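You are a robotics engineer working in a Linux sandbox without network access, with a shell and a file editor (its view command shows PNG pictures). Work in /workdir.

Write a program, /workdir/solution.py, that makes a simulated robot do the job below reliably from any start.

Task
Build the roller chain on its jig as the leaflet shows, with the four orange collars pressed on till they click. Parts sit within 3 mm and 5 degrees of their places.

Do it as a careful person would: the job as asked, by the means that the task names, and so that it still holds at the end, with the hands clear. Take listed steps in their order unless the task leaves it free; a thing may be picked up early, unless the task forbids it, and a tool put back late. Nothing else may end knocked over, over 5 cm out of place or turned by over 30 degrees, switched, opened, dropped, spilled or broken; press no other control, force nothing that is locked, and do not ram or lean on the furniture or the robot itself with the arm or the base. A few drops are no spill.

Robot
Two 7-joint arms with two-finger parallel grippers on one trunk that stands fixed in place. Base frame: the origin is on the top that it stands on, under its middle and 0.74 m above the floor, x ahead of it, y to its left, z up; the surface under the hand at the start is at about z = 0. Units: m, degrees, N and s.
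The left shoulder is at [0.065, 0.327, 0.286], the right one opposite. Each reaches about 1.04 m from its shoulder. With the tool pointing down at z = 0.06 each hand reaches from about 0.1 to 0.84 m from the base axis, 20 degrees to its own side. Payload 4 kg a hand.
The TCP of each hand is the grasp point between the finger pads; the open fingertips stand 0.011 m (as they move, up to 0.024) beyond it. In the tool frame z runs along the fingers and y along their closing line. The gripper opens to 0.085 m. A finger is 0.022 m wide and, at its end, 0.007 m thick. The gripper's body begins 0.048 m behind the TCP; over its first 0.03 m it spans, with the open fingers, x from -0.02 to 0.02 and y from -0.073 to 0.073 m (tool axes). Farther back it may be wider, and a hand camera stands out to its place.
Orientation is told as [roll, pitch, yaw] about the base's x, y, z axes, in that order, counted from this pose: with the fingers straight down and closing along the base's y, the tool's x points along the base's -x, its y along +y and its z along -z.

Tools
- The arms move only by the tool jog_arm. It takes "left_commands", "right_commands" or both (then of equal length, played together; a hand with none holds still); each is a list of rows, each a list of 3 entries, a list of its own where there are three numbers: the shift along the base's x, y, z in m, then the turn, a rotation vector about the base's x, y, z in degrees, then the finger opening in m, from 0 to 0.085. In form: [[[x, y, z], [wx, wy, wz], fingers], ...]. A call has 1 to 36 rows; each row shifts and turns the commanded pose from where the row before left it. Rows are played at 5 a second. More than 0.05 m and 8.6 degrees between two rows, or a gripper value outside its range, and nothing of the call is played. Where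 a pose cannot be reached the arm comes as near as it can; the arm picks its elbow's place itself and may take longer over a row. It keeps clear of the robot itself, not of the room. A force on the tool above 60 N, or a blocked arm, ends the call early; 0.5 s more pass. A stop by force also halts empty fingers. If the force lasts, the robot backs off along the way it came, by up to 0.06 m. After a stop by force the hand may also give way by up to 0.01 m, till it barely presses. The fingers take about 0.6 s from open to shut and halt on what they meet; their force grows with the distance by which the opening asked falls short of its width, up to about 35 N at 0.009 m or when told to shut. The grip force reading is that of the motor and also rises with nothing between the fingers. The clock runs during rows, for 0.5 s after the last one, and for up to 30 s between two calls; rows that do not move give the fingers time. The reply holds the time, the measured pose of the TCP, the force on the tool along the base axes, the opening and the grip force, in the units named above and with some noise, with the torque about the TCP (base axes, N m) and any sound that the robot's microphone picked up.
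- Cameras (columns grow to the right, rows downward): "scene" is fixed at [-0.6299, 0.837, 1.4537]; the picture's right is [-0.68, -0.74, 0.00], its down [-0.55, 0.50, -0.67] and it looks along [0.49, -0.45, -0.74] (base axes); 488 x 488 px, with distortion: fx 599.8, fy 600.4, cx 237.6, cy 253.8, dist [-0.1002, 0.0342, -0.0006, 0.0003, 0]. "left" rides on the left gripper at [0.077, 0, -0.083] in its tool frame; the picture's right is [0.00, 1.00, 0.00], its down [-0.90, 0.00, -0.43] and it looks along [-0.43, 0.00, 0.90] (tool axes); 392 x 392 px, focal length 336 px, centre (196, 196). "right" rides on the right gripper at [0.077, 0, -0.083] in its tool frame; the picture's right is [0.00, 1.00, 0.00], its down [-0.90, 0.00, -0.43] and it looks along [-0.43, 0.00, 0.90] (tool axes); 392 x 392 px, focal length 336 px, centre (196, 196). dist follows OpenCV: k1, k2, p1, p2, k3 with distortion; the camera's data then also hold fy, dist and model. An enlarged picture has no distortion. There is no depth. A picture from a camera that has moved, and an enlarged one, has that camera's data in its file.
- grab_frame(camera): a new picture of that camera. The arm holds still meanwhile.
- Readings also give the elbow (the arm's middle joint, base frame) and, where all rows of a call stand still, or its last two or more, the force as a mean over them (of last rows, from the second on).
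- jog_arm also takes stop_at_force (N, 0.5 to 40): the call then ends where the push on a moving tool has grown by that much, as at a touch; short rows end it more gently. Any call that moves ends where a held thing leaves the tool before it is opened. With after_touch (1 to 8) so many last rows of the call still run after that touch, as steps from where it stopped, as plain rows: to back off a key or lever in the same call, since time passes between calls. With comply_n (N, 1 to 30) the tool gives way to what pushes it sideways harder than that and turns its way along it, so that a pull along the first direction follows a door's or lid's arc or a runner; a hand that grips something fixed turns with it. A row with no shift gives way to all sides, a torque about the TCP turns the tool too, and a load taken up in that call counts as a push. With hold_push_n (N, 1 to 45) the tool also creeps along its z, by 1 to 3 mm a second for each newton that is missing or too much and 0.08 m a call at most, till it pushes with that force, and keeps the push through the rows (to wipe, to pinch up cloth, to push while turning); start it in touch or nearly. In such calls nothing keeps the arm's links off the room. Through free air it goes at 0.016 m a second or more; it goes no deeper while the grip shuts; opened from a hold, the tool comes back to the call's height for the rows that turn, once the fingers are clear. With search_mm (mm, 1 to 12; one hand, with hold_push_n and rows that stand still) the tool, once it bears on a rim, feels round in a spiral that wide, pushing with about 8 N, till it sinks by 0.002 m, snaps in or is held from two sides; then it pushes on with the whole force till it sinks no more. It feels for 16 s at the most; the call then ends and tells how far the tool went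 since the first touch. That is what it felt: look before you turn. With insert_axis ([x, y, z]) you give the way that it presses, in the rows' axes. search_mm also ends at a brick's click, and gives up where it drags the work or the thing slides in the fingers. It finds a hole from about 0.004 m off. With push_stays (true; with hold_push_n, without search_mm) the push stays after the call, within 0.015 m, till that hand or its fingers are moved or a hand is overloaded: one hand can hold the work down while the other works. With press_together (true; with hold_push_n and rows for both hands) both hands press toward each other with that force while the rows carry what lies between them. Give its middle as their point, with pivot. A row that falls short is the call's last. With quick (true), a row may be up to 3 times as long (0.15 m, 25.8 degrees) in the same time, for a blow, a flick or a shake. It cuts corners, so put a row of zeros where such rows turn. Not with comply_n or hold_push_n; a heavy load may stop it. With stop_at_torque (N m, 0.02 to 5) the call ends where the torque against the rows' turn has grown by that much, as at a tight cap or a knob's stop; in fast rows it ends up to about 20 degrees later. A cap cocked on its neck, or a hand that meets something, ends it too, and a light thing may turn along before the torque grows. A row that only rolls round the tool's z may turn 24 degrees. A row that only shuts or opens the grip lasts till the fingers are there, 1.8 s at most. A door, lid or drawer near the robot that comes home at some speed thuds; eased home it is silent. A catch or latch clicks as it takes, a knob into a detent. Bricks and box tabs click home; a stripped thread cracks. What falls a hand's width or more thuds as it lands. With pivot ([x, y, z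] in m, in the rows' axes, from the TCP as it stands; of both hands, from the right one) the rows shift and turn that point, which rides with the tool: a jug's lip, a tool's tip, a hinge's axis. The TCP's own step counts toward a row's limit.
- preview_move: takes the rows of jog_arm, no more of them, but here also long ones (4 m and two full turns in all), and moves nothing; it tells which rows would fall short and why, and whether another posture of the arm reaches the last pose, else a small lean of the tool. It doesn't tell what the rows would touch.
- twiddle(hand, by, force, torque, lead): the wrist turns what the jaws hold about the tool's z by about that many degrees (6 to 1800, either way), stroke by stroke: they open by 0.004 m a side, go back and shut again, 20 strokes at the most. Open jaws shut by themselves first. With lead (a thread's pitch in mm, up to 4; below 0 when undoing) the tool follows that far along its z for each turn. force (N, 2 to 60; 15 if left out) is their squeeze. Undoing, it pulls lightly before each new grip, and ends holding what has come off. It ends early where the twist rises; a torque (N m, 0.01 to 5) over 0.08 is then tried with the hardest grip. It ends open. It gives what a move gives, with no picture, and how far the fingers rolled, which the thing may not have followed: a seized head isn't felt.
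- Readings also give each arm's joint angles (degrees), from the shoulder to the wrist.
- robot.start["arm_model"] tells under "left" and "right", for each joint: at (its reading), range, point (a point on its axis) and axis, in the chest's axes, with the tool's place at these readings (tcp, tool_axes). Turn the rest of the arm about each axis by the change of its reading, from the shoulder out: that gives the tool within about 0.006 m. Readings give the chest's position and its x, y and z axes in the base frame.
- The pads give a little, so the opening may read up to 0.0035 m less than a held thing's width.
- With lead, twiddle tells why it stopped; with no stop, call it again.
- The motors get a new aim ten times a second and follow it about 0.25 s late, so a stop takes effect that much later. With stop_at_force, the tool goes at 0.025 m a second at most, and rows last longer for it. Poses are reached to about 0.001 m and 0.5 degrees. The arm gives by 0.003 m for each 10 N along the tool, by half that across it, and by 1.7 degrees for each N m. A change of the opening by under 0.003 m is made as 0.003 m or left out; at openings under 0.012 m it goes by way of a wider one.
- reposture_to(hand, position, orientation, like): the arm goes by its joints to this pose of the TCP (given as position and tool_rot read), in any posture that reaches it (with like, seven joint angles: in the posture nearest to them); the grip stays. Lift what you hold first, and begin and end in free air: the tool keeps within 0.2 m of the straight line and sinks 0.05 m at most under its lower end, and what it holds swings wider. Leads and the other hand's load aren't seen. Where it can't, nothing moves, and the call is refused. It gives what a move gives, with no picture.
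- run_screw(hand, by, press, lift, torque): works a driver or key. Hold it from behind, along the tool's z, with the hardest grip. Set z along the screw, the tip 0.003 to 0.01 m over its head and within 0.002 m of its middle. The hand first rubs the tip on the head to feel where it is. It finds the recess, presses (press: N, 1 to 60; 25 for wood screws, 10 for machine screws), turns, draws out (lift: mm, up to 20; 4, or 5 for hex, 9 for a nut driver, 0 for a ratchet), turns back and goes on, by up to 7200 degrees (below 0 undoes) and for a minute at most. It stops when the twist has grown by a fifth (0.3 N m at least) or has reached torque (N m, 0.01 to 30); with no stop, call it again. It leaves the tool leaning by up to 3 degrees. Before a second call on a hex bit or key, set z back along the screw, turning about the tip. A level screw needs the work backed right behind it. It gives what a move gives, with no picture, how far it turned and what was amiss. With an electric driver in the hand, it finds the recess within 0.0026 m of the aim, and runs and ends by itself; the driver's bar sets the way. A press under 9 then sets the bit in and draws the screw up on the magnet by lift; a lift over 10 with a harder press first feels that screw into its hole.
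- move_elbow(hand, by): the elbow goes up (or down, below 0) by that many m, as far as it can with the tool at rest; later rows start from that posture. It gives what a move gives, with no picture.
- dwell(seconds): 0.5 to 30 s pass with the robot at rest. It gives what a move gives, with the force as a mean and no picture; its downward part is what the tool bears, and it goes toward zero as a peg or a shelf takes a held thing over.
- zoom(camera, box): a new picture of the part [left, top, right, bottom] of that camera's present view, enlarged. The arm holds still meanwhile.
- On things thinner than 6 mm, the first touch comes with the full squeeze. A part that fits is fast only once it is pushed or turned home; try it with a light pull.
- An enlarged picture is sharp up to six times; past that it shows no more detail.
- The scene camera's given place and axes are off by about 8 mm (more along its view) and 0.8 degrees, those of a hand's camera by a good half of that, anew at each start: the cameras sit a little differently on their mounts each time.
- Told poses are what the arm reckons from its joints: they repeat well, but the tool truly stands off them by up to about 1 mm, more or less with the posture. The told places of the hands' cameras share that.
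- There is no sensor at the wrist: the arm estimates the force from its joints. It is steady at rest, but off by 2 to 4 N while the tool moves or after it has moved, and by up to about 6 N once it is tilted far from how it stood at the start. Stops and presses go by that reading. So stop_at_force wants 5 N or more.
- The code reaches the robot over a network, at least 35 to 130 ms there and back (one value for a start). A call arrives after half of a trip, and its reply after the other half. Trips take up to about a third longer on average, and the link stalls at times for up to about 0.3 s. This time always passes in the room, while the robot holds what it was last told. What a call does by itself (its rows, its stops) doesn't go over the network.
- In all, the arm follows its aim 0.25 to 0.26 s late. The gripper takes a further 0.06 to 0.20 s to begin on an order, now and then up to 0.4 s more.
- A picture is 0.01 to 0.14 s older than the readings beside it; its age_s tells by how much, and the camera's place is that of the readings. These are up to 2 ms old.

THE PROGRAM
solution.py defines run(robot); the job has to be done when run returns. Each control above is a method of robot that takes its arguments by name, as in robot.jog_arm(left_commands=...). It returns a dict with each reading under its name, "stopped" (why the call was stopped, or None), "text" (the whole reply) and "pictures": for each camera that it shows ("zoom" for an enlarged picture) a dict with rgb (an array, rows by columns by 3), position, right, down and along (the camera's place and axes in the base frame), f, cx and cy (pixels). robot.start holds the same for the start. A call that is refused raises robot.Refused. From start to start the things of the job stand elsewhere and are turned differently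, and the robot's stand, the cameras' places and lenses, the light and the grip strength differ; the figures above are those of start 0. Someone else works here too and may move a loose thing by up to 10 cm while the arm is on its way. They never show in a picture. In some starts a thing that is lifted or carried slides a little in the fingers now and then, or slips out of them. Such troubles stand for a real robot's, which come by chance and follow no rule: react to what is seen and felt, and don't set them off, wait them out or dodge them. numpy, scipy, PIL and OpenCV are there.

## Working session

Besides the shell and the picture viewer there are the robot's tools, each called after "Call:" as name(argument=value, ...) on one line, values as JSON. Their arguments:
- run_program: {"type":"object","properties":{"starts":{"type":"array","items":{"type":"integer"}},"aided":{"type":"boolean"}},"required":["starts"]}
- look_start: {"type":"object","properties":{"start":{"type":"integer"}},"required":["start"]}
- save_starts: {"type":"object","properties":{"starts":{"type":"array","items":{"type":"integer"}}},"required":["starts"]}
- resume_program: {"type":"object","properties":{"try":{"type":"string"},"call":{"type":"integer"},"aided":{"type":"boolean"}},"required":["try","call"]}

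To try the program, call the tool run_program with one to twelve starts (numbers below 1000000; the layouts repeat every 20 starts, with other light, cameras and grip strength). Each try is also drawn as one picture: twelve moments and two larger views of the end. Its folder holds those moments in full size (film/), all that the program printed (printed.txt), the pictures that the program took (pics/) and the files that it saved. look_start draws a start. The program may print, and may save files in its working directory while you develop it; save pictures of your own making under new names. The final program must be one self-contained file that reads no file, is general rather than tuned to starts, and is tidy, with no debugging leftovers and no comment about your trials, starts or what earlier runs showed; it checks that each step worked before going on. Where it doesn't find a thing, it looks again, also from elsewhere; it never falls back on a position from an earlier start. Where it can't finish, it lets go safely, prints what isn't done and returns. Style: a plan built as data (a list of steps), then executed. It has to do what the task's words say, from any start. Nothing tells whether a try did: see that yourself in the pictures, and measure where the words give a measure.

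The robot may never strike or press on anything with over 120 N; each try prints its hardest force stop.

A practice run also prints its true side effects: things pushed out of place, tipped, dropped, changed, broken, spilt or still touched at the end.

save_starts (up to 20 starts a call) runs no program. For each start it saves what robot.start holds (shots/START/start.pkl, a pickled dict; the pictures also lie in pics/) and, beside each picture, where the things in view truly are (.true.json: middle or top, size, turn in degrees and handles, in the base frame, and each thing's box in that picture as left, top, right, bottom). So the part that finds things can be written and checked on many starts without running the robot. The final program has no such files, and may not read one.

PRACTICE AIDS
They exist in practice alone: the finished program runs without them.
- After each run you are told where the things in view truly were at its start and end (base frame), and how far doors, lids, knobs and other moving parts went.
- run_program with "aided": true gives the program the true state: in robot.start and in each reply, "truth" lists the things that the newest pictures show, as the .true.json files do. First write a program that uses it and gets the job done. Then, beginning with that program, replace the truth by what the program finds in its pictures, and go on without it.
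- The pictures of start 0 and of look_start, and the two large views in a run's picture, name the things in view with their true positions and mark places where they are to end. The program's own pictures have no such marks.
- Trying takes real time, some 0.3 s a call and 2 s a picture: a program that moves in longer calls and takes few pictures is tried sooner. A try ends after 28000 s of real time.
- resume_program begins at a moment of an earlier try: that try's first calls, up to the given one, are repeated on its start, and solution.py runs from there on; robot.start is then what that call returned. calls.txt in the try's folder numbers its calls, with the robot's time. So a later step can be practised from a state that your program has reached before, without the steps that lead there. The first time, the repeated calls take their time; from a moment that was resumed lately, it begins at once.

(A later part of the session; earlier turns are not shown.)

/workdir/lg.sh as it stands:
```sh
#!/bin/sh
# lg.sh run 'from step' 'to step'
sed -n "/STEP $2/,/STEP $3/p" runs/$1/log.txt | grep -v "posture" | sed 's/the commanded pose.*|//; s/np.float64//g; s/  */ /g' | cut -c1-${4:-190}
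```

```bash
cd /workdir && cat src/f_job.py
```

```text
# ---------------------------------------------------------------- the bench

HIGH = 0.34
PARKS = {side: Aim(np.array([0.33, sign * 0.58, HIGH]), -120 if sign > 0 else -210) for side, sign in OUTWARD.items()}
SURVEYS = [[('right', 0.33, 0.0), ('right', 0.33, -0.3), ('left', 0.33, 0.3), ('left', 0.33, 0.6)],
           [('right', 0.25, 0.1), ('right', 0.25, -0.15), ('right', 0.25, -0.45), ('right', 0.48, -0.4),
            ('right', 0.48, -0.1), ('left', 0.25, 0.45), ('left', 0.22, 0.7), ('left', 0.48, 0.55),
            ('left', 0.48, 0.25)]]


def camera_aims(place):
    """The tool poses with the camera at a place and looking down."""
    aims = [Aim.of(Aim(np.zeros(3), yaw, lean).pose) for yaw in range(0, 360, 30) for lean in (25.5, 15, 5)]
    return [aim.shifted(place - aim.pose(CAMERA_ON_TOOL.t)) for aim in aims]


class Bench:
    """The two arms and what is known of the things round them."""

    def __init__(self, robot):
        readings = dict(robot.start)
        self.arms = {side: Arm(robot, readings, side) for side in SHOULDERS}
        self.arm = self.jig = self.ground = self.held = None
        self.stand, self.holders, self.loose = [], [], []
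        self.built = {}

    @property
    def known(self):
        """The loose parts and all that is on the jig."""
        return [*self.loose, *self.built.values()]

    @property
    def fixed(self):
        """All that is in the way of the hand, but for the loose parts."""
        return [*self.stand, *self.holders, Body(JIG_BAR, self.jig), *self.built.values()]

    @property
    def ceiling(self):
        """The height above which the hand and its load pass over all parts."""
        if not self.stand:
            return HIGH - 0.03
        return max([0.066] + [height_range(part)[1] for part in self.known]) + 0.018

    def from_jig(self, place):
        return outside(self.jig.inverse()(place)[:2], JIG_BAR.blocks[0])

    def load(self, tool):
        """The held part, if any, as it is with the tool at that pose."""
        return [Part(self.held.kind, tool * self.held.pose)] if self.held else []

    def carried(self, aim):
        return [hand(aim.pose, self.arm.read('opening')), *self.load(aim.pose)]

    def above(self, aim, z):
        """The aim, raised as far as it takes for the hand and its load to be above that height."""
        return aim.raised(max(0, z - min(height_range(body)[0] for body in self.carried(aim))))

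    # ---- moving about

    def use(self, side):
        """Makes an arm the working one; the other goes out of its way."""
        if self.arm and self.arm.side != side:
            self.travel(PARKS[self.arm.side])
        self.arm = self.arms[side]

    def routes(self, goal):
        """Ways to a goal, the most direct first: straight or by lanes in front of the stand, then over it."""
        for z, lanes in ((self.ceiling, (0.30, 0.26, 0.22)), (HIGH - 0.03, ())):
            ends = [self.above(aim, z) for aim in (self.arm.aim, goal)]
            for start, end in (ends, [self.above(aim._replace(lean=0, roll=0), z) for aim in ends]):
                yield [ends[0], start, end, ends[1]]
                for lane in lanes:
                    ways = [aim.shifted((min(0, lane - aim.position[0]), 0, 0)) for aim in (start, end)]
                    for way in (ways[:1], ways[1:], ways):
                        yield [ends[0], start, *way, end, ends[1]]

    def route(self, goal):
        """The first way that keeps clear of the stand and within the arm's range, or else the nearest to that."""
        def room(aims):
            return min(clearance(body, self.stand) for aim in aims for body in self.carried(aim))

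        wanted = min(0.025, room([self.above(aim, self.ceiling) for aim in (self.arm.aim, goal)]) - 0.002)
        best, least = None, math.inf
        for route in self.routes(goal):
            aims = self.arm.path(route, 0.03) or route
            faults = sum(not in_range(self.arm.side, aim) for aim in aims)
            if faults < least:
                faults += 10 * max(0, wanted - room(aims)) / MM
                if faults < least:
                    best, least = route, faults
        if least or len(self.arm.path(best, 0.03)) != len(self.arm.path(next(self.routes(goal)), 0.03)): log('   route', len(best), 'faults', least, mm(wanted), best[1:-1])  #dev
        return best

    def straighten(self):
        """Takes the working arm up and to its parking place by its joints, which gives it its usual posture."""
        arm = self.arm
        log('   STRAIGHTEN', arm.read('joint angles'))  #dev
        arm.follow(arm.path([arm.aim.at_height(HIGH + 0.03)], 0.045))
        if arm.measured.position[2] < HIGH - 0.1:
            raise Trouble(f'the {arm.side} arm does not come up from the bench')
        arm.reposture(PARKS[arm.side])

    def travel(self, goal):
        """Takes the working hand to a goal, over the parts and round the stand."""
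        def cross():
            self.arm.go(*self.route(goal), goal, step=0.03 if self.held else 0.045, within=3 * MM)

        if not self.held and abs(self.arm.read('joint angles')[2]) > 90:
            self.straighten()
        try:
            cross()
        except Unreached:
            self.straighten()
            cross()
        self.arm.lift_elbow()

    # ---- looking

    def vantage(self, aim, parts):
        """A place near the aim from which the camera has the parts in full sight."""
        aim = self.above(aim, self.ceiling)
        shifts = [turn('z', aim.yaw) @ (x, y, z) for z in (0, 0.03)
                  for x, y in ((0, 0), (0.03, 0), (-0.03, 0), (0.06, 0), (-0.06, 0), (0, 0.055), (0, -0.055))]
        aims = [aim] + [option for option in map(aim.shifted, shifts[1:]) if strain(self.arm.side, option) < 12
                        and clearance(self.carried(option)[0], self.stand) > 0.015]
        counts = np.array([[len(self.arm.sight(option).outline(part, self.load(option.pose))[0]) for part in parts]
                           for option in aims])
        shares = (counts / counts.max(0).clip(1)).min(1)
        detours = np.array([math.dist(option.position, aim.position) for option in aims])
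        return aims[np.argmax(shares - 2 * detours)]

    def awkwardness(self, side, aim):
        """The cost of a pose to look down from."""
        return strain(side, aim) - 0.3 * aim.lean + 0.005 * abs(wrap(aim.yaw - self.arms[side].aim.yaw))

    def survey(self, stops):
        """Enlarged views from high over the stops, each with the side that took it."""
        views = []
        for side, x, y in stops:
            self.use(side)
            self.arm.grip = WIDE_OPEN
            self.travel(min(camera_aims(np.array([x, y, HIGH + 0.115])),
                            key=lambda aim: self.awkwardness(side, aim) + 3 * abs(level(aim.yaw)[0])))
            views += [(side, view) for view in self.arm.quarters()]
        return views

    def hover(self, target, eyes):
        """Brings a camera to the easiest of the eyes, each (cost, place), with the target in full sight."""
        options = [(cost + self.awkwardness(side, aim) + 6 * (side != self.arm.side), side, aim)
                   for cost, eye in eyes for aim in camera_aims(eye) for side in self.arms]
        for cost, side, aim in sorted(options, key=lambda option: option[0]):
            sight = Sight(aim.pose, Pose(), WIDE_OPEN)
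            if (cost < math.inf and sight.clear(target + ring(40, 0)).all()
                    and sight.clear(target + ring(8, 0), self.stand).any()
                    and clearance(hand(aim.pose, WIDE_OPEN), self.stand) > 0.015):
                self.use(side)
                self.arm.grip = WIDE_OPEN
                return self.travel(self.above(aim, self.ceiling))
        raise Trouble('no camera can be brought over the place')

    def look_down(self, target, height):
        """Brings a camera so high over a target, or a little aside if that is much easier."""
        shifts = [np.zeros(3)] + [reach * level(yaw) for reach in (0.05, 0.1) for yaw in range(0, 360, 60)]
        self.hover(target, [(140 * np.linalg.norm(shift), target + height * UP + shift) for shift in shifts])

    def floors(self, place, low):
        """The heights at which a stray part may have come to rest."""
        return np.array(low + ((32, 46, 60) if self.from_jig(place) < 0.05 else ())) * MM

    def examine(self, glimpse):
        """Looks at a glimpsed part from close by and from two sides, and notes it if it is real."""
        self.look_down(glimpse.middle, 0.21)
        first = self.arm.look_at([glimpse], 0.035)
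        readings = identify(first, glimpse, self.floors(glimpse.middle, (0, 9, 18)), self.known)
        log('   identify', mm(glimpse.middle), [(round(s, 2), round(p.pose.tilt), mm(p.middle)) for s, p in readings[:3]])  #dev
        parts = [part for score, part in readings[:3] if score > 0.4]
        if not parts:
            return
        part = parts[0]
        along = heading(part.pose.R[:, 2]) if part.lying else part.pose.yaw + 90
        eyes = [(6 * abs(level(yaw)[1]), first.camera.t + 0.08 * level(along + yaw)) for yaw in range(0, 360, 45)]
        self.hover(part.middle, eyes)
        score, part = triangulate([first, self.arm.look_at([part], 0.02)], parts, self.known)
        if part: log('   triangulate', round(score, 2), mm(part.middle), round(part.pose.tilt), 'foot', mm(part.foot), truth_of(part))  #dev
        if score > 0.5:
            rest = min((0, TRAY_TOP, *part.kind.rests), key=lambda z: abs(z - part.foot))
            self.loose.append(part.resting_on(rest) if abs(rest - part.foot) < 2.5 * MM else part)

    def lacking(self, kind):
        """How many more parts of a kind the plan needs than are known."""
        needed = sum(step.kind is kind and step.name not in self.built for step in PLAN)
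        return needed - sum(part.kind is kind for part in self.loose)

    def search(self, kind, place):
        """Looks for missing parts: first from over their likeliest place, then from high over the whole bench."""
        def nearby():
            self.look_down(here, 0.3)
            return self.arm.quarters()

        def from_stop(stop):
            return [view for _, view in self.survey([stop])]

        here = place * (1, 1, 0)
        stops = sorted(itertools.chain(*SURVEYS), key=lambda stop: apart(stop[1:], here))
        for look in [nearby] + [functools.partial(from_stop, stop) for stop in stops]:
            if self.lacking(kind) <= 0:
                return
            with self.noting_trouble(f'looking for the {kind.name}'):
                views = look()
                parts = glimpses(views, kind, self.floors(here, (4, 16)), self.known, self.stand)
                log('  search', kind.name, [(mm(p.middle), round(p.pose.tilt)) for p in parts[:4]], round(time.process_time()))  #dev
                for glimpse in parts[:3]:
                    if self.lacking(kind) > 0:
                        with self.noting_trouble(f'looking at the {kind.name}'):
                            self.examine(glimpse)

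    # ---- getting ready

    def back_off(self):
        """Takes the hand straight up."""
        self.arm.follow(self.arm.path([self.above(self.arm.aim, self.ceiling)], 0.006))

    @contextlib.contextmanager
    def noting_trouble(self, doing):
        """Prints a trouble, backs off and lets the work go on."""
        try:
            yield
        except Trouble as trouble:
            print(f'{doing}: {trouble}')
            log('  RETRY', doing, trouble)  #dev
            self.back_off()
            if isinstance(trouble, Unreached):
                self.straighten()

    def calibrate(self):
        """Measures how the working camera sits on its hand, by looking at the jig's ends from several sides."""
        arm, across = self.arm, self.jig.yaw % 180 + 90

        def usable(station, wishes):
            post = Part(POST, self.jig * Pose((math.copysign(0.125, station), 0, JIG_TOP)))
            aims = [Aim(self.jig((station, 0, z)), across + yaw, lean) for yaw, lean, z in wishes]
            return [(aim, station) for aim in aims if strain(arm.side, aim) < 8
                    and arm.sight(aim).clear(post.pose(post.shape.corners)).all()
                    and clearance(hand(aim.pose, WIDE_OPEN), self.stand) > 0.02]

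        turns = [(yaw, 0, 0.105) for yaw in range(0, 360, 60)]
        near = max((0.1, -0.1), key=lambda station: len(usable(station, turns))
                   - apart(self.jig((station, 0, 0)), SHOULDERS[arm.side]))
        stops = usable(near, turns) + usable(near, [(yaw, -15, 0.1) for yaw in (90, 270, 0)])[:1]
        stops += usable(near, [(yaw, lean, 0.22) for lean in (20, 0) for yaw in (270, 90, 0)])[:1]
        stops.sort(key=lambda stop: arm.unwound(stop[0]).yaw)
        far = [(yaw, lean, 0.105) for lean in (0, 15, -15) for yaw in (270, 90, 0, 315, 45)]
        stops += (usable(-near, far) + usable(-0.6 * near, far))[:2]
        views = []
        for aim, station in stops:
            with self.noting_trouble('looking at the jig'):
                self.travel(aim)
                end = self.jig((math.copysign(0.1, station), 0, 0))
                views.append(arm.look_at([part for part in jig_parts(self.jig).values()
                                          if apart(part.pose.t, end) < 0.03], 0.014))
        mount, jig, scores = fit_mount(views, self.jig)
        log('mount', arm.side, mm(mount.t), Rotation.from_matrix(mount.R).as_rotvec(degrees=True), 'jig', mm(jig.t), round(jig.yaw, 2), np.round(scores, 2))  #dev
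        if sum(score > 0.5 for score in scores) < max(2, len(scores) / 2):
            raise Trouble(f'the {arm.side} camera does not show the jig clearly')
        arm.mount, self.jig = mount, jig

    def prepare(self):
        """Finds the stand, the jig and the parts, and calibrates both cameras."""
        for arm in self.arms.values():
            arm.go(arm.aim.at_height(HIGH + 0.03), step=0.045, within=0.02)
        for side, arm in self.arms.items():
            arm.reposture(PARKS[side])
        sighted = []
        for stops in SURVEYS:
            sighted += self.survey(stops)
            views = [view for _, view in sighted]
            self.stand, self.jig = find_stand(views), find_jig(views)
            if self.stand and self.jig:
                break
        else:
            raise Trouble("the jig or the leaflet's stand is nowhere to be seen")
        log('jig', mm(self.jig.t), self.jig.yaw, 'stand', mm(self.stand[1].pose.t), self.stand[1].pose.yaw)  #dev
        for side in ('right', 'left'):
            self.use(side)
            self.calibrate()
        for side, view in sighted:
            view.set_mount(self.arms[side].mount)
        self.stand, self.ground = find_stand(views) or self.stand, Ground(views)
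        self.jig = self.jig.shifted(-self.jig.t[2] * UP)
        self.built = jig_parts(self.jig)
        for score, part in laid_out(views, self.stand):
            if not any(overlap(part, other) for other in self.known):
                self.loose.append(part)
                log('   found', part.kind.name, mm(part.pose.t), round(part.pose.yaw), round(score, 2), truth_of(part))  #dev
        self.holders = find_holders(self.loose)
        for kind in PARTS:
            places = [part.middle for part in self.loose if part.kind is kind]
            self.search(kind, np.mean(places or [self.jig.t], axis=0))
```

```bash
cd /workdir && sed -n 1,250p src/h_work.py
```

```text
# ---------------------------------------------------------------- grips

# point: on the part. width: of the part between the fingers. opening: of the fingers as they come down.
# aside: how far the middle of the fingers is from the point, in the way that the camera stands out.
Grip = namedtuple('Grip', 'cost point width opening aside')
Grasp = namedtuple('Grasp', 'cost side part grip aim')

LEANS = sorted(range(-45, 55, 3), key=abs)
PALM_ROOM = 8 * MM
GRAZE = 0.5 * MM  # how far the hand's shape, which is drawn large, may reach into another
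RELEASE, SQUEEZE = 12 * MM, 3 * MM  # how much wider and narrower than a part the fingers may stand
DETOUR = 80  # the cost of putting a part down and gripping it anew, in degrees of lean


def crossings(part):
    """The widths across which a part can be gripped as it lies, each with the yaws that give the same hold."""
    kind, axes = part.kind, part.pose.R.T
    if not kind.round:
        return [(width, [heading(axis) + side]) for axis, width in zip(axes, kind.widths) if abs(axis[2]) < 0.5
                for side in (90, -90)]
    if not 5 <= part.pose.tilt <= 175:
        return [(kind.widths[0], range(0, 360, 15))]
    across = [(kind.widths[0], [heading(axes[2]) + side]) for side in (0, 180)]
    return across + [(kind.height, [heading(axes[2]) + side]) for side in (90, -90) if abs(axes[2, 2]) < 0.25]


def grips(kind, width):
    """The grips across a width, the best first."""
    lengthwise = width > 0.04
    openings = {min(WIDE_OPEN, width + gap * MM) for gap in ((22, 9) if kind.round else (16, 8))}
    options = [Grip(20 * lengthwise + 8 * i + 4 * k + 30 * bool(aside), point, width, opening, aside * MM)
               for i, point in enumerate(kind.points[:1] if lengthwise else kind.points)
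               for k, opening in enumerate(sorted(openings, reverse=True)) for aside in (0, 6, -6)]
    return sorted(options, key=lambda grip: grip.cost)


def low_corner(lean, opening):
    """The lowest point of the fingertips in the tool frame; their middle where the lean is slight."""
    return np.array([-PAD * np.clip(lean / 15, -1, 1), 0, fingertip(opening)])


def grip_aim(part, grip, yaw, lean):
    """Where the tool is when it grips a loose part. Near the ground it grips with the low corner of the fingertips."""
    kind, foot, point = part.kind, part.foot, part.pose(grip.point)
    floor = foot + 2 * MM
    if kind is PLATE:
        on_spacer = part.upright and abs(foot - max(kind.rests)) < MM
        floor = foot + (-8 if on_spacer else -0.3 if grip.width > 0.04 else 1) * MM
    elif part.lying:
        floor = max(floor, point[2] - grip.width / 2 + 1.5 * MM)
    axes = Aim(point, yaw, lean).pose.R
    point = point + axes[:, 1] * ((part.middle - point) @ axes[:, 1]) - grip.aside * level(yaw)
    corner = axes @ low_corner(lean, grip.width)
    inward = axes[:, 2] * (fingertip(grip.width) - kind.depth) - corner
    aim = Aim(point - corner - inward * min(1, (point[2] - floor) / inward[2]), yaw, lean)
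    return aim.raised(max(0, floor - height_range(fingers(aim.pose, grip.width))[0]))


def in_tool(tool, part):
    """A part in the frame of the tool that grips it; if its faces are alike, the nearer one counts as its top."""
    held = Part(part.kind, tool.inverse() * part.pose)
    return held.reversed() if not held.kind.round and held.pose.R[2, 2] > 0 else held


def lean_cost(aim):
    return max(aim.lean, -1.3 * aim.lean) / 2 + 2 * abs(aim.roll)


def resting(held, width):
    """The lean at which a held part is best put down, the nearer to upright the better, with its cost."""
    kind = held.kind
    slant = math.degrees(math.atan2(min(kind.widths[:2]), kind.height))

    def cost(aim):
        part = Part(kind, aim.pose * held.pose)
        if height_range(palm(aim.pose))[0] - min(part.foot, height_range(fingers(aim.pose, width))[0]) < PALM_ROOM:
            return math.inf
        costs = []
        for tilt in kind.tilts:
            cosine = min(1, abs(part.pose.R[2] @ turn('x', tilt)[2]))
            off = part.pose.tilt - tilt if kind.round else math.degrees(math.acos(cosine))
            toppling = 90 - slant if tilt % 180 else slant
            costs.append(tilt * 1.2 + 100 * (off / toppling) ** 2)
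        return min(costs) + lean_cost(aim)

    return min((cost(Aim(np.zeros(3), 0, lean)), lean) for lean in range(-54, 55, 2))


# ---------------------------------------------------------------- the job

TRIES, SEARCHES = 12, 2  # for each step: the tries, and the searches of the whole bench that may be in vain
ON_TABLE = spread((10, 10, 10), (0.1, 0.1, 10))
TOPPLED = spread((10, 10, 1), (3, 3, 10))
ON_JIG = spread((2, 2, 0.3), (0.3, 0.3, 2))
JUST_PUT = spread((2, 2, 3), (3, 3, 3))


class Job(Bench):
    """Carries out the steps of the plan."""

    def __init__(self, robot):
        super().__init__(robot)
        self.grip = self.pinch = None
        self.tried = []
        self.prospects = {}
        self.insertions = self.searches = 0
        self.offered = False

    # ---- choosing

    def seat(self, step):
        """The pose of the step's part when it is home, from where its supports were last seen."""
        tops = [self.built[name].pose(self.built[name].kind.height * UP) for name in step.supports]
        yaw = heading(tops[1] - tops[0]) if len(tops) == 2 else self.jig.yaw
        return Pose((*np.mean(tops, axis=0)[:2], step.height * MM), turn('z', yaw))

    def entry(self, step):
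        """How far above its seat the step's part first meets its supports."""
        return max(height_range(self.built[name])[1] for name in step.supports) - step.height * MM

    def grounded(self, aim):
        """Whether the palm would come too near to the table, or to the flat things on it."""
        body = palm(aim.pose)
        points = body.pose(body.shape.skin)
        points = points[points[:, 2] < 0.025]
        return len(points) > 0 and (points[:, 2].min() < PALM_ROOM or self.ground.room(points).min() < 2 * CELL)

    def easiest(self, side, aims, openings, others, rise, graze=GRAZE):
        """Of the aims, the one that costs least to come down to from so much higher, with its cost.

        The fingers need room at each of the openings, and on their way down at the first.
        """
        costs = [lean_cost(aim) + strain(side, aim) + strain(side, aim.raised(rise)) / 2
                 + 0.01 * abs(wrap(aim.yaw - self.arms[side].aim.yaw)) for aim in aims]
        best = math.inf, None
        for cost, aim in sorted(zip(costs, aims), key=lambda item: item[0]):
            if cost >= best[0]:
                break
            if not self.grounded(aim):
                near = [other for other in others if apart(other.pose.t, aim.position) < 0.2]
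                hands = [hand(aim.raised(z).pose, openings[0]) for z in (0, rise / 2)]
                room = min(*(clearance(body, self.stand) - 0.006 for body in hands),
                           *(clearance(body, near) for body in hands + [fingers(aim.pose, o) for o in openings[1:]]))
                if room > -graze:
                    cost += max(0, 6 - room / MM) + BORDERLINE * (1 - room / MM) * (room < 0.3 * MM)
                    best = min(best, (cost, aim), key=lambda item: item[0])
        return best

    def seating(self, side, step, held, width):
        """The best tool pose at which a part that is held in that way is home, with its cost."""
        spins = range(0, 360, 15) if step.kind.round else (0, 180)
        aims = [Aim.of(self.seat(step) * Pose(R=turn('z', spin)) * held.pose.inverse()) for spin in spins]
        aims = [aim.raised(max(0, JIG_TOP + MM - height_range(fingers(aim.pose, width))[0])) for aim in aims
                if abs(aim.lean) < (26 if step.push else 55) and abs(aim.roll) < 25]
        others = [*self.built.values(), *(part for part in self.loose if part.kind is not step.kind)]
        openings = min(WIDE_OPEN, width + RELEASE), width - SQUEEZE
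        return self.easiest(side, aims, openings, others, self.entry(step) + 0.02)

    def prospect(self, side, step, held, width):
        """What it costs to go on with a part that is held in that way: to its seat, or else to the table."""
        telltales = np.array([[0, 0, 0], [0, 0, 0.05], [0 if held.kind.round else 0.05, 0, 0]])
        key = side, width, *np.round(held.pose(telltales) / MM).ravel()
        if key not in self.prospects:
            cost = self.seating(side, step, held, width)[0]
            self.prospects[key] = cost if cost < DETOUR else min(cost, DETOUR + resting(held, width)[0])
        return self.prospects[key]

    def has_failed(self, side, aim, opening):
        """Whether much the same grip was tried before in this step."""
        return any(grasp.side == side and grasp.grip.opening == opening and abs(wrap(grasp.aim.yaw - aim.yaw)) < 20
                   and apart(grasp.aim.position, aim.position) < 0.009 for grasp in self.tried)

    def best_grasp(self, step, parts, obstacles, bound=math.inf, graze=GRAZE):
        """The part, arm and grip that suit both the place where the part lies and its seat."""
        best = Grasp(bound, None, None, None, None)
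        for lean, side, part in itertools.product(LEANS, self.arms, parts):
            others = [other for other in obstacles if other is not part]
            cost = 3 * (side != self.arm.side) + 8 * max(0, -OUTWARD[side] * part.pose.t[1])
            for width, yaws in crossings(part):
                for grip in grips(part.kind, width):
                    if cost + grip.cost + abs(lean) >= best.cost:
                        break
                    aim = grip_aim(part, grip, yaws[0], lean)
                    total = cost + grip.cost + self.prospect(side, step, in_tool(aim.pose, part), width)
                    if total + lean_cost(aim) >= best.cost:
                        continue
                    aims = [grip_aim(part, grip, yaw, lean) for yaw in yaws]
                    aims = [aim for aim in aims if not self.has_failed(side, aim, grip.opening)]
                    picking, aim = self.easiest(side, aims, (grip.opening, width - SQUEEZE), others, 0.06, graze)
                    if total + picking < best.cost:
                        best = Grasp(total + picking, side, part, grip, aim)
        return best

    def choose(self, step):
        """The grasp for a step, first of parts that have fallen by the jig. If there is none, all are sought anew."""
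        parts = [part for part in self.loose if part.kind is step.kind]
        strays = [part for part in parts if self.from_jig(part.middle) < 0.02]
        self.prospects = {}
        for candidates, graze in ((strays, GRAZE), (parts, GRAZE), (parts, 10 * GRAZE)):
            grasp = self.best_grasp(step, candidates, self.loose + self.fixed, graze=graze)
            if grasp.part:
                return grasp
        self.loose, self.tried = [part for part in self.loose if part.kind is not step.kind], []
        raise Trouble(f'no {step.kind.name} is known that an arm can take')

    def clearing(self, step):
        """The tool pose at which to put the held part down on the bare table, so that it is easy to take again."""
        side, obstacles = self.arm.side, self.loose + self.fixed
        lean = resting(self.held, self.grip.width)[1]
        aims = [self.above(Aim(-UP, yaw, lean), 0.5 * MM) for yaw in range(0, 360, 30)]
        aims = [aim.shifted(self.load(aim.pose)[0].middle * (-1, -1, 0)) for aim in aims]
        options = []
        for spot, aim in itertools.product(self.ground.spots(0.04), aims):
            cost, aim = self.easiest(side, [aim.shifted(spot)], [self.grip.opening], obstacles, 0.08)
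            if aim and clearance(*self.load(aim.pose), obstacles) > 0.025:
                crowding = 150 * max(0, 0.08 - self.ground.room(spot[None])[0])
                options.append((cost + crowding + 10 * apart(spot, self.arm.aim.position), aim))
        if not options:
            raise Trouble(f'there is no room to put the {step.kind.name} down')
        options.sort(key=lambda option: option[0])
        self.prospects, best = {}, (math.inf, options[0][1])
        for cost, aim in options[:60]:
            grasp = self.best_grasp(step, self.load(aim.pose), obstacles, best[0] - cost)
            if grasp.part:
                best = cost + grasp.cost, aim
        log('  clearing', round(best[0], 1), best[1], len(options), 'tilt', round(self.load(best[1].pose)[0].pose.tilt), round(time.process_time()))  #dev
        return best[1]

    # ---- measuring

    def pinpoint(self, part):
        """Measures a loose part from close by; one that does not show is struck off the list."""
        kind, view = part.kind, self.arm.look_at([part], 0.008)
        self.loose.remove(part)
        if part.upright:
            rests = [part.foot, *(z for z in kind.rests if abs(z - part.foot) > MM)]
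            poses = [Pose((*part.pose.t[:2], z), turn('z', part.pose.yaw)) for z in rests]
            fit = locate([view], part.shape, poses, 0.008, ON_TABLE)
            part, rest = Part(kind, fit.pose), min(rests, key=lambda z: abs(z - fit.pose.t[2]))
            log('   pinpoint', mm(fit.pose.t), round(fit.pose.yaw, 1), round(fit.score, 2), truth_of(part))  #dev
            if abs(rest - part.foot) < 4 * MM:
                part = set_down(view, part, rest)
        else:
            poses = [part.turned(turn('z', angle)).pose for angle in (0, -6, 6)]
            fit = locate([view], part.shape, poses, 0.008, TOPPLED, self.known)
            part = Part(kind, fit.pose)
            log('   pinpoint', mm(part.middle), 'tilt', round(fit.pose.tilt), round(fit.score, 2), truth_of(part))  #dev
        if fit.score < (0.42 if shows(view, part, count=1) else 0.75):
```

```bash
cd /workdir && sed -n 250,480p src/h_work.py
```

```text
        if fit.score < (0.42 if shows(view, part, count=1) else 0.75):
            raise Trouble(f'the {kind.name} is not where it was')
        self.loose.append(part)
        return part

    def holds(self):
        return self.held is not None and -4.5 * MM < self.arm.read('opening') - self.grip.width < 8 * MM

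    def check_grip(self):
        if not self.holds():
            raise Trouble(f'the fingers do not hold the {self.held.kind.name}')

    def measure_held(self):
        """Measures how the held part sits in the fingers."""
        self.check_grip()
        kind, point = self.held.kind, self.grip.point
        for margin in (0.01, 0.035):
            view = self.arm.look_at(self.load(self.arm.measured.pose), margin)
            fit = locate_held(view, *self.load(view.tool), point)
            if fit.score > 0.45:
                part = Part(kind, fit.pose)
                if self.insertions % 2:
                    part = on_plumb_line(view, part, point, view.tool(self.pinch))
                new = view.tool.inverse() * part.pose  #dev
                log('   held', round(fit.score, 2), fit.count, 'moved', mm(new(point) - self.held.pose(point)), Rotation.from_matrix(new.R @ self.held.pose.R.T).as_rotvec(degrees=True).round(1), 'blend', mm(np.linalg.norm(part.pose.t - fit.pose.t)), truth_of(part))  #dev
                self.held = Part(kind, view.tool.inverse() * part.pose)
                return
        raise Trouble(f'the {kind.name} does not show in the fingers')

    def measure_supports(self, step):
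        """Measures anew what the step's part goes onto, where that shows clearly."""
        view = self.arm.look_at([self.built[name] for name in step.supports], 0.005)
        for name in step.supports:
            part = self.built[name]
            others = [other for other in self.built.values() if other is not part] + self.load(view.tool)
            fit = locate([view], part.shape, [part.pose], 0.003, ON_JIG, others)
            log('   support', name, round(fit.score, 2), fit.count, mm(self.jig.inverse()(fit.pose(part.kind.height * UP))), round(fit.pose.tilt, 1))  #dev
            if fit.score > 0.4:
                self.built[name] = Part(part.kind, fit.pose)

    def is_home(self, step):
        """Whether the step's part shows in its seat."""
        seat = self.seat(step)
        part = Part(step.kind, seat)
        view = self.arm.look_at([part], 0.006)
        poses = [seat.shifted(z * MM * UP) for z in (0, 3, 6)]
        fit = locate([view], part.shape, poses, 0.004, JUST_PUT, self.built.values())
        off = fit.pose(part.shape.middle) - part.middle
        log('   inspect', round(fit.score, 2), fit.count, mm(off), round(fit.pose.tilt, 1), round(wrap(fit.pose.yaw - seat.yaw), 1), truth_of(part))  #dev
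        return fit.score > 0.4 and np.linalg.norm(off) < 2.5 * MM and fit.pose.tilt < 4

    # ---- handling

    def fetch(self, step):
        """Picks up a part for the step."""
        if self.lacking(step.kind) > 0 and self.searches < SEARCHES:
            self.search(step.kind, self.arm.aim.position)
            self.searches += self.lacking(step.kind) > 0
        _, side, part, grip, planned = grasp = self.choose(step)
        log('  grasp', round(grasp.cost, 1), side, planned, 'tilt', round(part.pose.tilt), mm(grip.point), mm(grip.width), mm(grip.opening), round(time.process_time()))  #dev
        self.use(side)
        self.tried.append(grasp)
        self.grip, self.insertions, arm = grip, 0, self.arm
        arm.grip = grip.opening

        def aim_at(part):
            turns = [wrap(yaw - planned.yaw) for _, yaws in crossings(part) for yaw in yaws]
            change = min((angle for angle in turns if abs(angle) < 20), key=abs, default=0)
            return grip_aim(part, grip, planned.yaw + change, planned.lean)

        self.travel(self.above(planned, self.ceiling))
        part = self.pinpoint(part)
        arm.go(self.above(aim_at(part), height_range(part)[1] + 0.018), step=0.015)
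        part = self.pinpoint(part)
        aim = aim_at(part)
        descent = arm.path([aim.at_height(arm.aim.position[2] - 0.006), aim], 0.004)
        stopped = arm.follow(descent, stop_at_force=10)['stopped']
        if arm.miss(aim) > 3 * MM:
            if stopped:
                raise Trouble(f'the fingers met something beside the {step.kind.name}')
            raise Unreached(f'the {side} arm does not reach the {step.kind.name}')
        self.loose.remove(part)
        self.held = in_tool(arm.measured.pose, part)
        self.pinch = self.held.pose(grip.point)
        log('   at', mm(arm.measured.position - aim.position), stopped)  #dev
        arm.set_grip(0)
        log('   gripped', mm(arm.read('opening')), arm.read('grasp_force'), arm.read('contact_force'))  #dev
        self.check_grip()
        self.tried = []
        arm.go(aim.raised(0.004), aim.raised(0.028), step=0.006)

    def insert(self, step, aim):
        """Brings the held part home, with the tool turned much as in the aim."""
        arm, entry = self.arm, self.entry(step)
        spin = (self.seat(step).inverse() * aim.pose * self.held.pose).yaw

        def home():
            return Aim.of(self.seat(step) * Pose(R=turn('z', spin)) * self.held.pose.inverse())

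        self.offered = False
        self.insertions += 1
        self.travel(self.vantage(aim, [self.built[name] for name in step.supports]))
        self.measure_held()
        self.measure_supports(step)
        if strain(arm.side, home()) == math.inf:
            raise Trouble(f'the {step.kind.name} has turned in the fingers')
        arm.go(self.above(home(), self.ceiling), home().raised(entry + 0.009), step=0.012)
        self.measure_held()
        aim = home()
        arm.go(aim.raised(entry + 0.004), step=0.003)
        least = max(0.3 * MM, JIG_TOP + MM - height_range(fingers(aim.pose, self.grip.width))[0])
        heights = [*np.arange(entry + 0.003, entry - 0.004, -0.001), *np.arange(entry - 0.005, 0.004, -0.003)]
        heights = [z for z in heights if z > least + 0.002] + [least + 0.002, least + 0.001, least]
        log('   start', mm(arm.measured.position - aim.position), arm.read('contact_force'))  #dev
        self.offered, arm.clicked = True, False
        if step.push:
            self.press(aim, entry + 0.003, step.push)
        else:
            arm.follow([aim.raised(z) for z in heights], stop_at_force=9)
        left = arm.measured.position[2] - aim.position[2]
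        log('   end', mm(arm.measured.position - aim.position), arm.read('contact_force'), arm.read('moment'), mm(arm.read('opening')), arm.clicked)  #dev
        if not arm.clicked and left > min(6 * MM, max(entry / 2, entry - 3 * MM)):
            raise Trouble(f'the {step.kind.name} did not go home')

    def press(self, aim, height, force):
        """Goes down toward the aim from that height over it until the tool pushes with the force, then eases off."""
        arm = self.arm
        if not arm.follow([aim.raised(z) for z in np.arange(height, -0.016, -0.001)], stop_at_force=force)['stopped']:
            arm.follow(arm.path([aim.at_height(arm.measured.position[2])], 0.005))

    def press_home(self, step):
        """Presses on the step's part with the shut fingertips."""
        arm, top = self.arm, self.seat(step)(step.kind.height * UP)
        aims = [Aim(top, yaw, lean) for yaw in range(0, 360, 30) for lean in (0, 15, -15)]
        aims = [aim.shifted(-aim.pose.R @ low_corner(aim.lean, 0)) for aim in aims]
        _, aim = self.easiest(arm.side, aims, [0], self.known, 0.04)
        if aim is None:
            raise Trouble(f'the {arm.side} arm cannot press on the {step.kind.name}')
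        log('   PRESS', aim)  #dev
        arm.grip = 0
        self.travel(aim.raised(0.012))
        self.press(aim, 0.011, step.push + 8)
        log('   pressed', mm(arm.measured.position - aim.position), arm.clicked)  #dev
        arm.go(aim.raised(0.03), step=0.006, within=0.004)
        arm.set_grip(0.04)

    def let_go(self):
        arm = self.arm
        arm.set_grip(min(WIDE_OPEN, self.grip.width + RELEASE))
        self.held = None
        arm.go(arm.aim.raised(0.02), step=0.006, within=0.004)

    def put_down(self, step):
        """Lays the held part on the bare table, as nearly upright as the hand can turn it; returns it as laid."""
        with self.noting_trouble(step.name):
            self.measure_held()
        if not self.held:
            raise Trouble(f'the {step.kind.name} has left the fingers')
        arm, aim = self.arm, self.clearing(step)
        self.offered = False
        self.travel(self.above(aim, self.ceiling))
        arm.go(aim.raised(0.015), step=0.012)
        arm.follow(arm.path([aim], 0.002), stop_at_force=8)
        part = self.load(arm.measured.pose)[0]
        log('   put', mm(arm.measured.position - aim.position), truth_of(part))  #dev
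        self.let_go()
        return part

    def inspect(self, step):
        """Makes sure that the step's part is home: it has clicked if it should, and it shows in its seat."""
        part = Part(step.kind, self.seat(step))
        if step.push and not self.arm.clicked:
            self.press_home(step)
        self.travel(self.vantage(self.arm.aim, [part]))
        if not self.is_home(step):
            self.look_down(part.middle, 0.17)
            if not self.is_home(step):
                self.offered = False
                raise Trouble(f'{step.name} is not in its seat')
        self.built[step.name] = part

    def back_off(self):
        """Takes the hand straight up; fingers that have lost their part are opened first."""
        arm = self.arm
        arm.follow([], rest=2)
        if self.held and not self.holds():
            arm.set_grip(min(WIDE_OPEN, max(self.grip.opening, arm.read('opening') + 0.006)))
            self.held = None
        super().back_off()

    def advance(self, step):
        """Takes a step as far as it goes from where it stands."""
        if not self.held and not self.offered:
            self.fetch(step)
        if self.held:
            cost, aim = self.seating(self.arm.side, step, self.held, self.grip.width)
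            log('  seating', round(cost, 1), aim)  #dev
            if aim is None or self.insertions > 2:
                return self.examine(self.put_down(step))
            self.insert(step, aim)
            self.let_go()
        self.inspect(step)

    def carry_out(self, step):
        """Does a step, with a new try after each trouble and after each change of grip."""
        log('STEP', step.name, round(time.process_time()))  #dev
        self.tried, self.offered, self.searches = [], False, 0
        for _ in range(TRIES):
            with self.noting_trouble(step.name):
                self.advance(step)
            if step.name in self.built:
                return
        raise Trouble(f'{step.name} could not be put in place')

    def withdraw(self):
        """Puts down what the hand may still hold and takes the hand away."""
        if self.held:
            with contextlib.suppress(Trouble), self.noting_trouble('putting down'):
                self.put_down(next(step for step in PLAN if step.name not in self.built))
        if self.arm:
            with contextlib.suppress(Trouble), self.noting_trouble('withdrawing'):
                self.travel(PARKS[self.arm.side])
```

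```bash
cd /workdir && ./lg.sh 024_start75 'lower plate 3-4' 'inner link A-1' 200 | head -120
```

```text
[c200 v79 482.2] STEP lower plate 3-4 238
[c200 v79 482.2] grasp 53.4 right <[203.6, -337.4, 37.8] y109.3 l-33.0 r0.0> tilt 1 [0.0, 0.0, 2.0] 28.0 44.0 319
[c202 v80 517.8] pinpoint [200.2, -328.7, 20.7] 109.4 0.89 err[0.2, -0.7, 0.7] tilt 0
[c204 v81 519.8] pinpoint [200.1, -328.6, 20.7] 109.1 0.9 err[0.1, -0.6, 0.7] tilt 0
[c205 v81 522.7] at [-0.2, 0.3, -0.1] None
[c206 v81 524.2] gripped 27.9 26.6 [-0.9, 1.8, 2.9]
[c207 v81 525.8] > jog_arm stopped in row 6 (right hand): the held thing left the tool; [202.8, -337.8, 66.7]
[c207 v81 525.8] RETRY lower plate 3-4 the right arm was stopped: stopped in row 6 (right hand): the held thing left the tool; the commanded pose is now the measured one
[c215 v85 534.9] search outer plate [([200.1, -327.2, 21.8], 2), ([272.7, -306.9, 19.6], 2), ([244.9, -317.7, 19.4], 1), ([186.3, -338.6, 19.9], 1)] 328
[c217 v86 545.4] identify [200.1, -327.2, 21.8] [((0.96), 3, [200.1, -327.7, 21.9]), ((0.96), 2, [200.2, -327.7, 21.9])]
[c219 v86 558.2] ELBOW <[272.3, -359.0, 137.2] y-90.0 l15.1 r0.1> [-66. 14. -45. 137. -6. 39. 117.] [0.0941, -0.4238, 0.6952]
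[c221 v87 559.4] triangulate 0.8 [200.2, -328.0, 23.4] 1 foot 21.0 err[0.2, 0.0, 1.4] tilt 0
[c221 v87 559.4] grasp 54.9 right <[203.5, -338.2, 37.4] y108.0 l-36.0 r0.0> tilt 1 [0.0, 0.0, 2.0] 28.0 44.0 414
[c223 v88 595.4] pinpoint [199.8, -328.6, 20.7] 108.1 0.88 err[-0.2, -0.6, 0.7] tilt 0
[c225 v89 597.3] pinpoint [199.8, -328.8, 20.5] 107.9 0.88 err[-0.2, -0.8, 0.5] tilt 0
[c226 v89 600.3] at [-0.3, -0.0, -0.1] None
[c227 v89 601.8] gripped 27.9 26.7 [0.8, -0.4, 0.7]
[c228 v89 604.0] seating 25.5 <[220.2, 30.9, 44.5] y-89.6 l-36.1 r-0.2>
[c230 v90 610.1] held 0.86 132 moved [-0.2, 0.4, -0.2] [-0.9 -0.2 0.1] blend 0.0 err[-0.4, 0.4, 1.1] tilt 1
[c231 v91 610.1] support pin 3 0.85 252 [25.2, -0.2, 66.2] 0.1
[c231 v91 610.1] support pin 4 0.76 192 [75.9, 0.1, 66.1] 0.1
[c233 v92 612.8] held 0.84 132 moved [-0.1, -0.0, 0.1] [-0.1 0. 0. ] blend 0.1 err[-0.2, 1.0, 0.6] tilt 0
[c234 v92 614.6] start [0.2, -0.2, 46.5] [0.3, 0.2, 0.9]
[c235 v92 620.0] end [0.2, 0.9, 7.3] [-2.1, 0.0, 4.9] [0.48, -0.22, 0.47] 27.9 False
[c235 v92 620.0] RETRY lower plate 3-4 the outer plate did not go home
[c237 v92 624.3] seating 25.9 <[220.3, 30.3, 44.8] y-89.3 l-35.9 r-1.3>
[c239 v93 625.8] held 0.85 132 moved [0.1, -0.0, -0.1] [ 0.1 -0. 0. ] blend 0.0 err[0.5, 0.4, 0.7] tilt 0
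[c240 v94 625.8] support pin 3 0.86 252 [24.9, 0.1, 66.4] 0.1
[c240 v94 625.8] support pin 4 0.76 194 [75.5, 0.1, 66.2] 0.1
[c242 v95 628.5] held 0.84 132 moved [-0.1, 0.0, 0.1] [-0.1 0. 0.1] blend 0.0 err[-0.0, 0.7, 0.5] tilt 0
[c243 v95 630.3] start [-0.1, -0.5, 47.2] [-1.6, -0.4, 1.8]
[c244 v95 635.6] end [0.4, 0.3, 7.3] [-2.2, -0.5, 4.6] [0.56, -0.19, 0.45] 27.9 False
[c244 v95 635.6] RETRY lower plate 3-4 the outer plate did not go home
[c246 v95 640.0] seating 26.0 <[220.4, 30.6, 44.8] y-89.4 l-35.9 r-1.3>
[c248 v96 641.5] held 0.86 132 moved [0.1, 0.0, -0.1] [ 0.1 -0. -0. ] blend 0.0 err[0.3, 1.0, 0.6] tilt 0
[c249 v97 641.5] support pin 3 0.85 253 [25.0, 0.2, 66.4] 0.1
[c249 v97 641.5] support pin 4 0.76 190 [75.6, 0.1, 66.2] 0.1
[c251 v98 644.1] held 0.84 132 moved [-0.5, -0.0, 0.4] [-0. 0.1 0. ] blend 0.3 err[0.1, 0.0, 0.5] tilt 0
[c252 v98 645.9] start [0.0, -0.5, 46.9] [-0.9, 0.5, -0.3]
[c253 v98 651.1] > jog_arm stopped in row 23 (right hand): the force on the tool changed by as much as was asked; [220.4, 31.5, 47.4]
[c253 v98 651.1] end [-0.1, 0.5, 7.7] [-1.3, -0.5, 1.2] [0.17, -0.11, 0.41] 27.9 False
[c253 v98 651.1] RETRY lower plate 3-4 the outer plate did not go home
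[c255 v98 655.4] seating 25.9 <[220.5, 31.0, 44.8] y-89.5 l-35.9 r-1.3>
[c256 v99 655.4] held 0.83 132 moved [0.3, -0.1, -0.2] [-0.1 -0.1 0.1] blend 0.1 err[0.1, 0.1, 0.9] tilt 1
[c256 v99 655.4] clearing 25.8 <[327.9, 53.7, 34.7] y-60.0 l-14.0 r0.0> 120 tilt 22 423
[c258 v99 666.7] ELBOW <[327.8, 53.7, 118.4] y-60.2 l-14.1 r0.0> [ 53. 40. -16. 90. 24. 62. 40.] [0.224, -0.1199, 0.6119]
[c261 v99 673.0] put [0.3, -0.3, 0.3] err[0.4, 0.7, 1.0] tilt 22
[c265 v99 681.1] ELBOW <[347.3, 20.6, 119.0] y-60.1 l25.4 r0.1> [ 23. 34. -15. 108. -27. 40. 105.] [0.275, -0.2449, 0.6379]
[c267 v100 682.3] identify [330.4, 49.7, 17.0] [((0.96), 1, [328.8, 51.8, 2.4]), ((0.96), 1, [328.8, 51.8, 2.4])]
[c269 v101 686.1] triangulate 0.97 [328.8, 51.7, 2.8] 0 foot 0.7 err[0.8, -0.3, 0.8] tilt 0
[c269 v101 686.1] grasp 1.5 right <[328.8, 51.7, 24.4] y-59.2 l0.0 r0.0> tilt 0 [0.0, 0.0, 2.0] 28.0 44.0 429
[c271 v102 691.8] pinpoint [328.5, 52.2, 0.9] 120.8 0.94 err[0.5, 0.2, 0.9] tilt 0
[c273 v103 693.9] pinpoint [328.5, 52.5, 1.1] 120.7 0.86 err[0.5, 0.5, 1.1] tilt 0
[c274 v103 696.5] at [0.7, 0.2, 0.0] None
[c275 v103 698.0] gripped 0.0 17.3 [-0.4, 0.9, 4.9]
[c275 v103 698.0] RETRY lower plate 3-4 the fingers do not hold the outer plate
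[c283 v107 707.0] search outer plate [([328.7, 51.7, 2.4], 1), ([349.1, 54.1, 3.2], 1), ([317.7, 37.9, 3.9], 2), ([320.0, 17.6, 5.9], 0)] 434
[c285 v108 713.6] identify [328.7, 51.7, 2.4] [((0.96), 0, [328.7, 51.9, 2.5]), ((0.96), 1, [328.7, 51.9, 2.5])]
[c287 v109 717.9] triangulate 0.98 [328.7, 51.9, 2.0] 0 foot -0.2 err[-0.3, -0.1, -0.0] tilt 0
[c287 v109 717.9] grasp 3.4 right <[328.7, 51.9, 24.4] y120.9 l0.0 r0.0> tilt 0 [0.0, 0.0, 2.0] 28.0 44.0 440
[c289 v109 730.7] ELBOW <[330.1, 53.9, 94.6] y120.9 l0.0 r0.0> [ 68. 37. 20. 100. -16. 46. -99.] [0.1611, -0.098, 0.6221]
[c291 v110 731.9] pinpoint [328.7, 52.4, 0.4] 120.8 0.96 err[-0.3, 0.4, 0.4] tilt 0
[c293 v111 734.0] pinpoint [328.3, 51.9, 0.5] 120.8 0.95 err[-0.7, -0.1, 0.5] tilt 0
[c294 v111 736.5] at [0.8, 0.8, -0.6] None
[c295 v111 738.1] gripped 27.9 26.9 [-0.6, 1.8, 0.2]
[c296 v111 740.2] seating 1.7 <[219.1, 19.7, 46.3] y-90.0 l0.1 r0.1>
[c298 v112 746.0] held 0.92 131 moved [-0.2, -1.0, -0.1] [-0. -0.3 0.1] blend 0.1 err[0.3, 0.5, 0.3] tilt 0
[c299 v113 746.0] support pin 3 0.85 254 [25.0, 0.0, 66.5] 0.1
[c299 v113 746.0] support pin 4 0.86 254 [75.5, -0.1, 66.2] 0.1
[c301 v114 748.9] held 0.91 132 moved [-0.1, -0.0, 0.2] [-0.2 -0. -0. ] blend 0.1 err[0.5, 0.6, 0.2] tilt 0
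[c302 v114 750.8] start [0.6, 0.4, 46.7] [-0.6, 0.2, 0.5]
[c303 v114 756.3] end [0.4, 0.5, 0.8] [-0.6, 2.7, 0.9] [-0.42, -0.03, 0.17] 27.9 False
[c307 v115 761.1] inspect 0.92 106 [0.2, 0.2, -0.1] 0.7 0.3 err[0.0, 0.0, -0.5] tilt 0
[c307 v115 761.1] STEP inner link A-1 442
```

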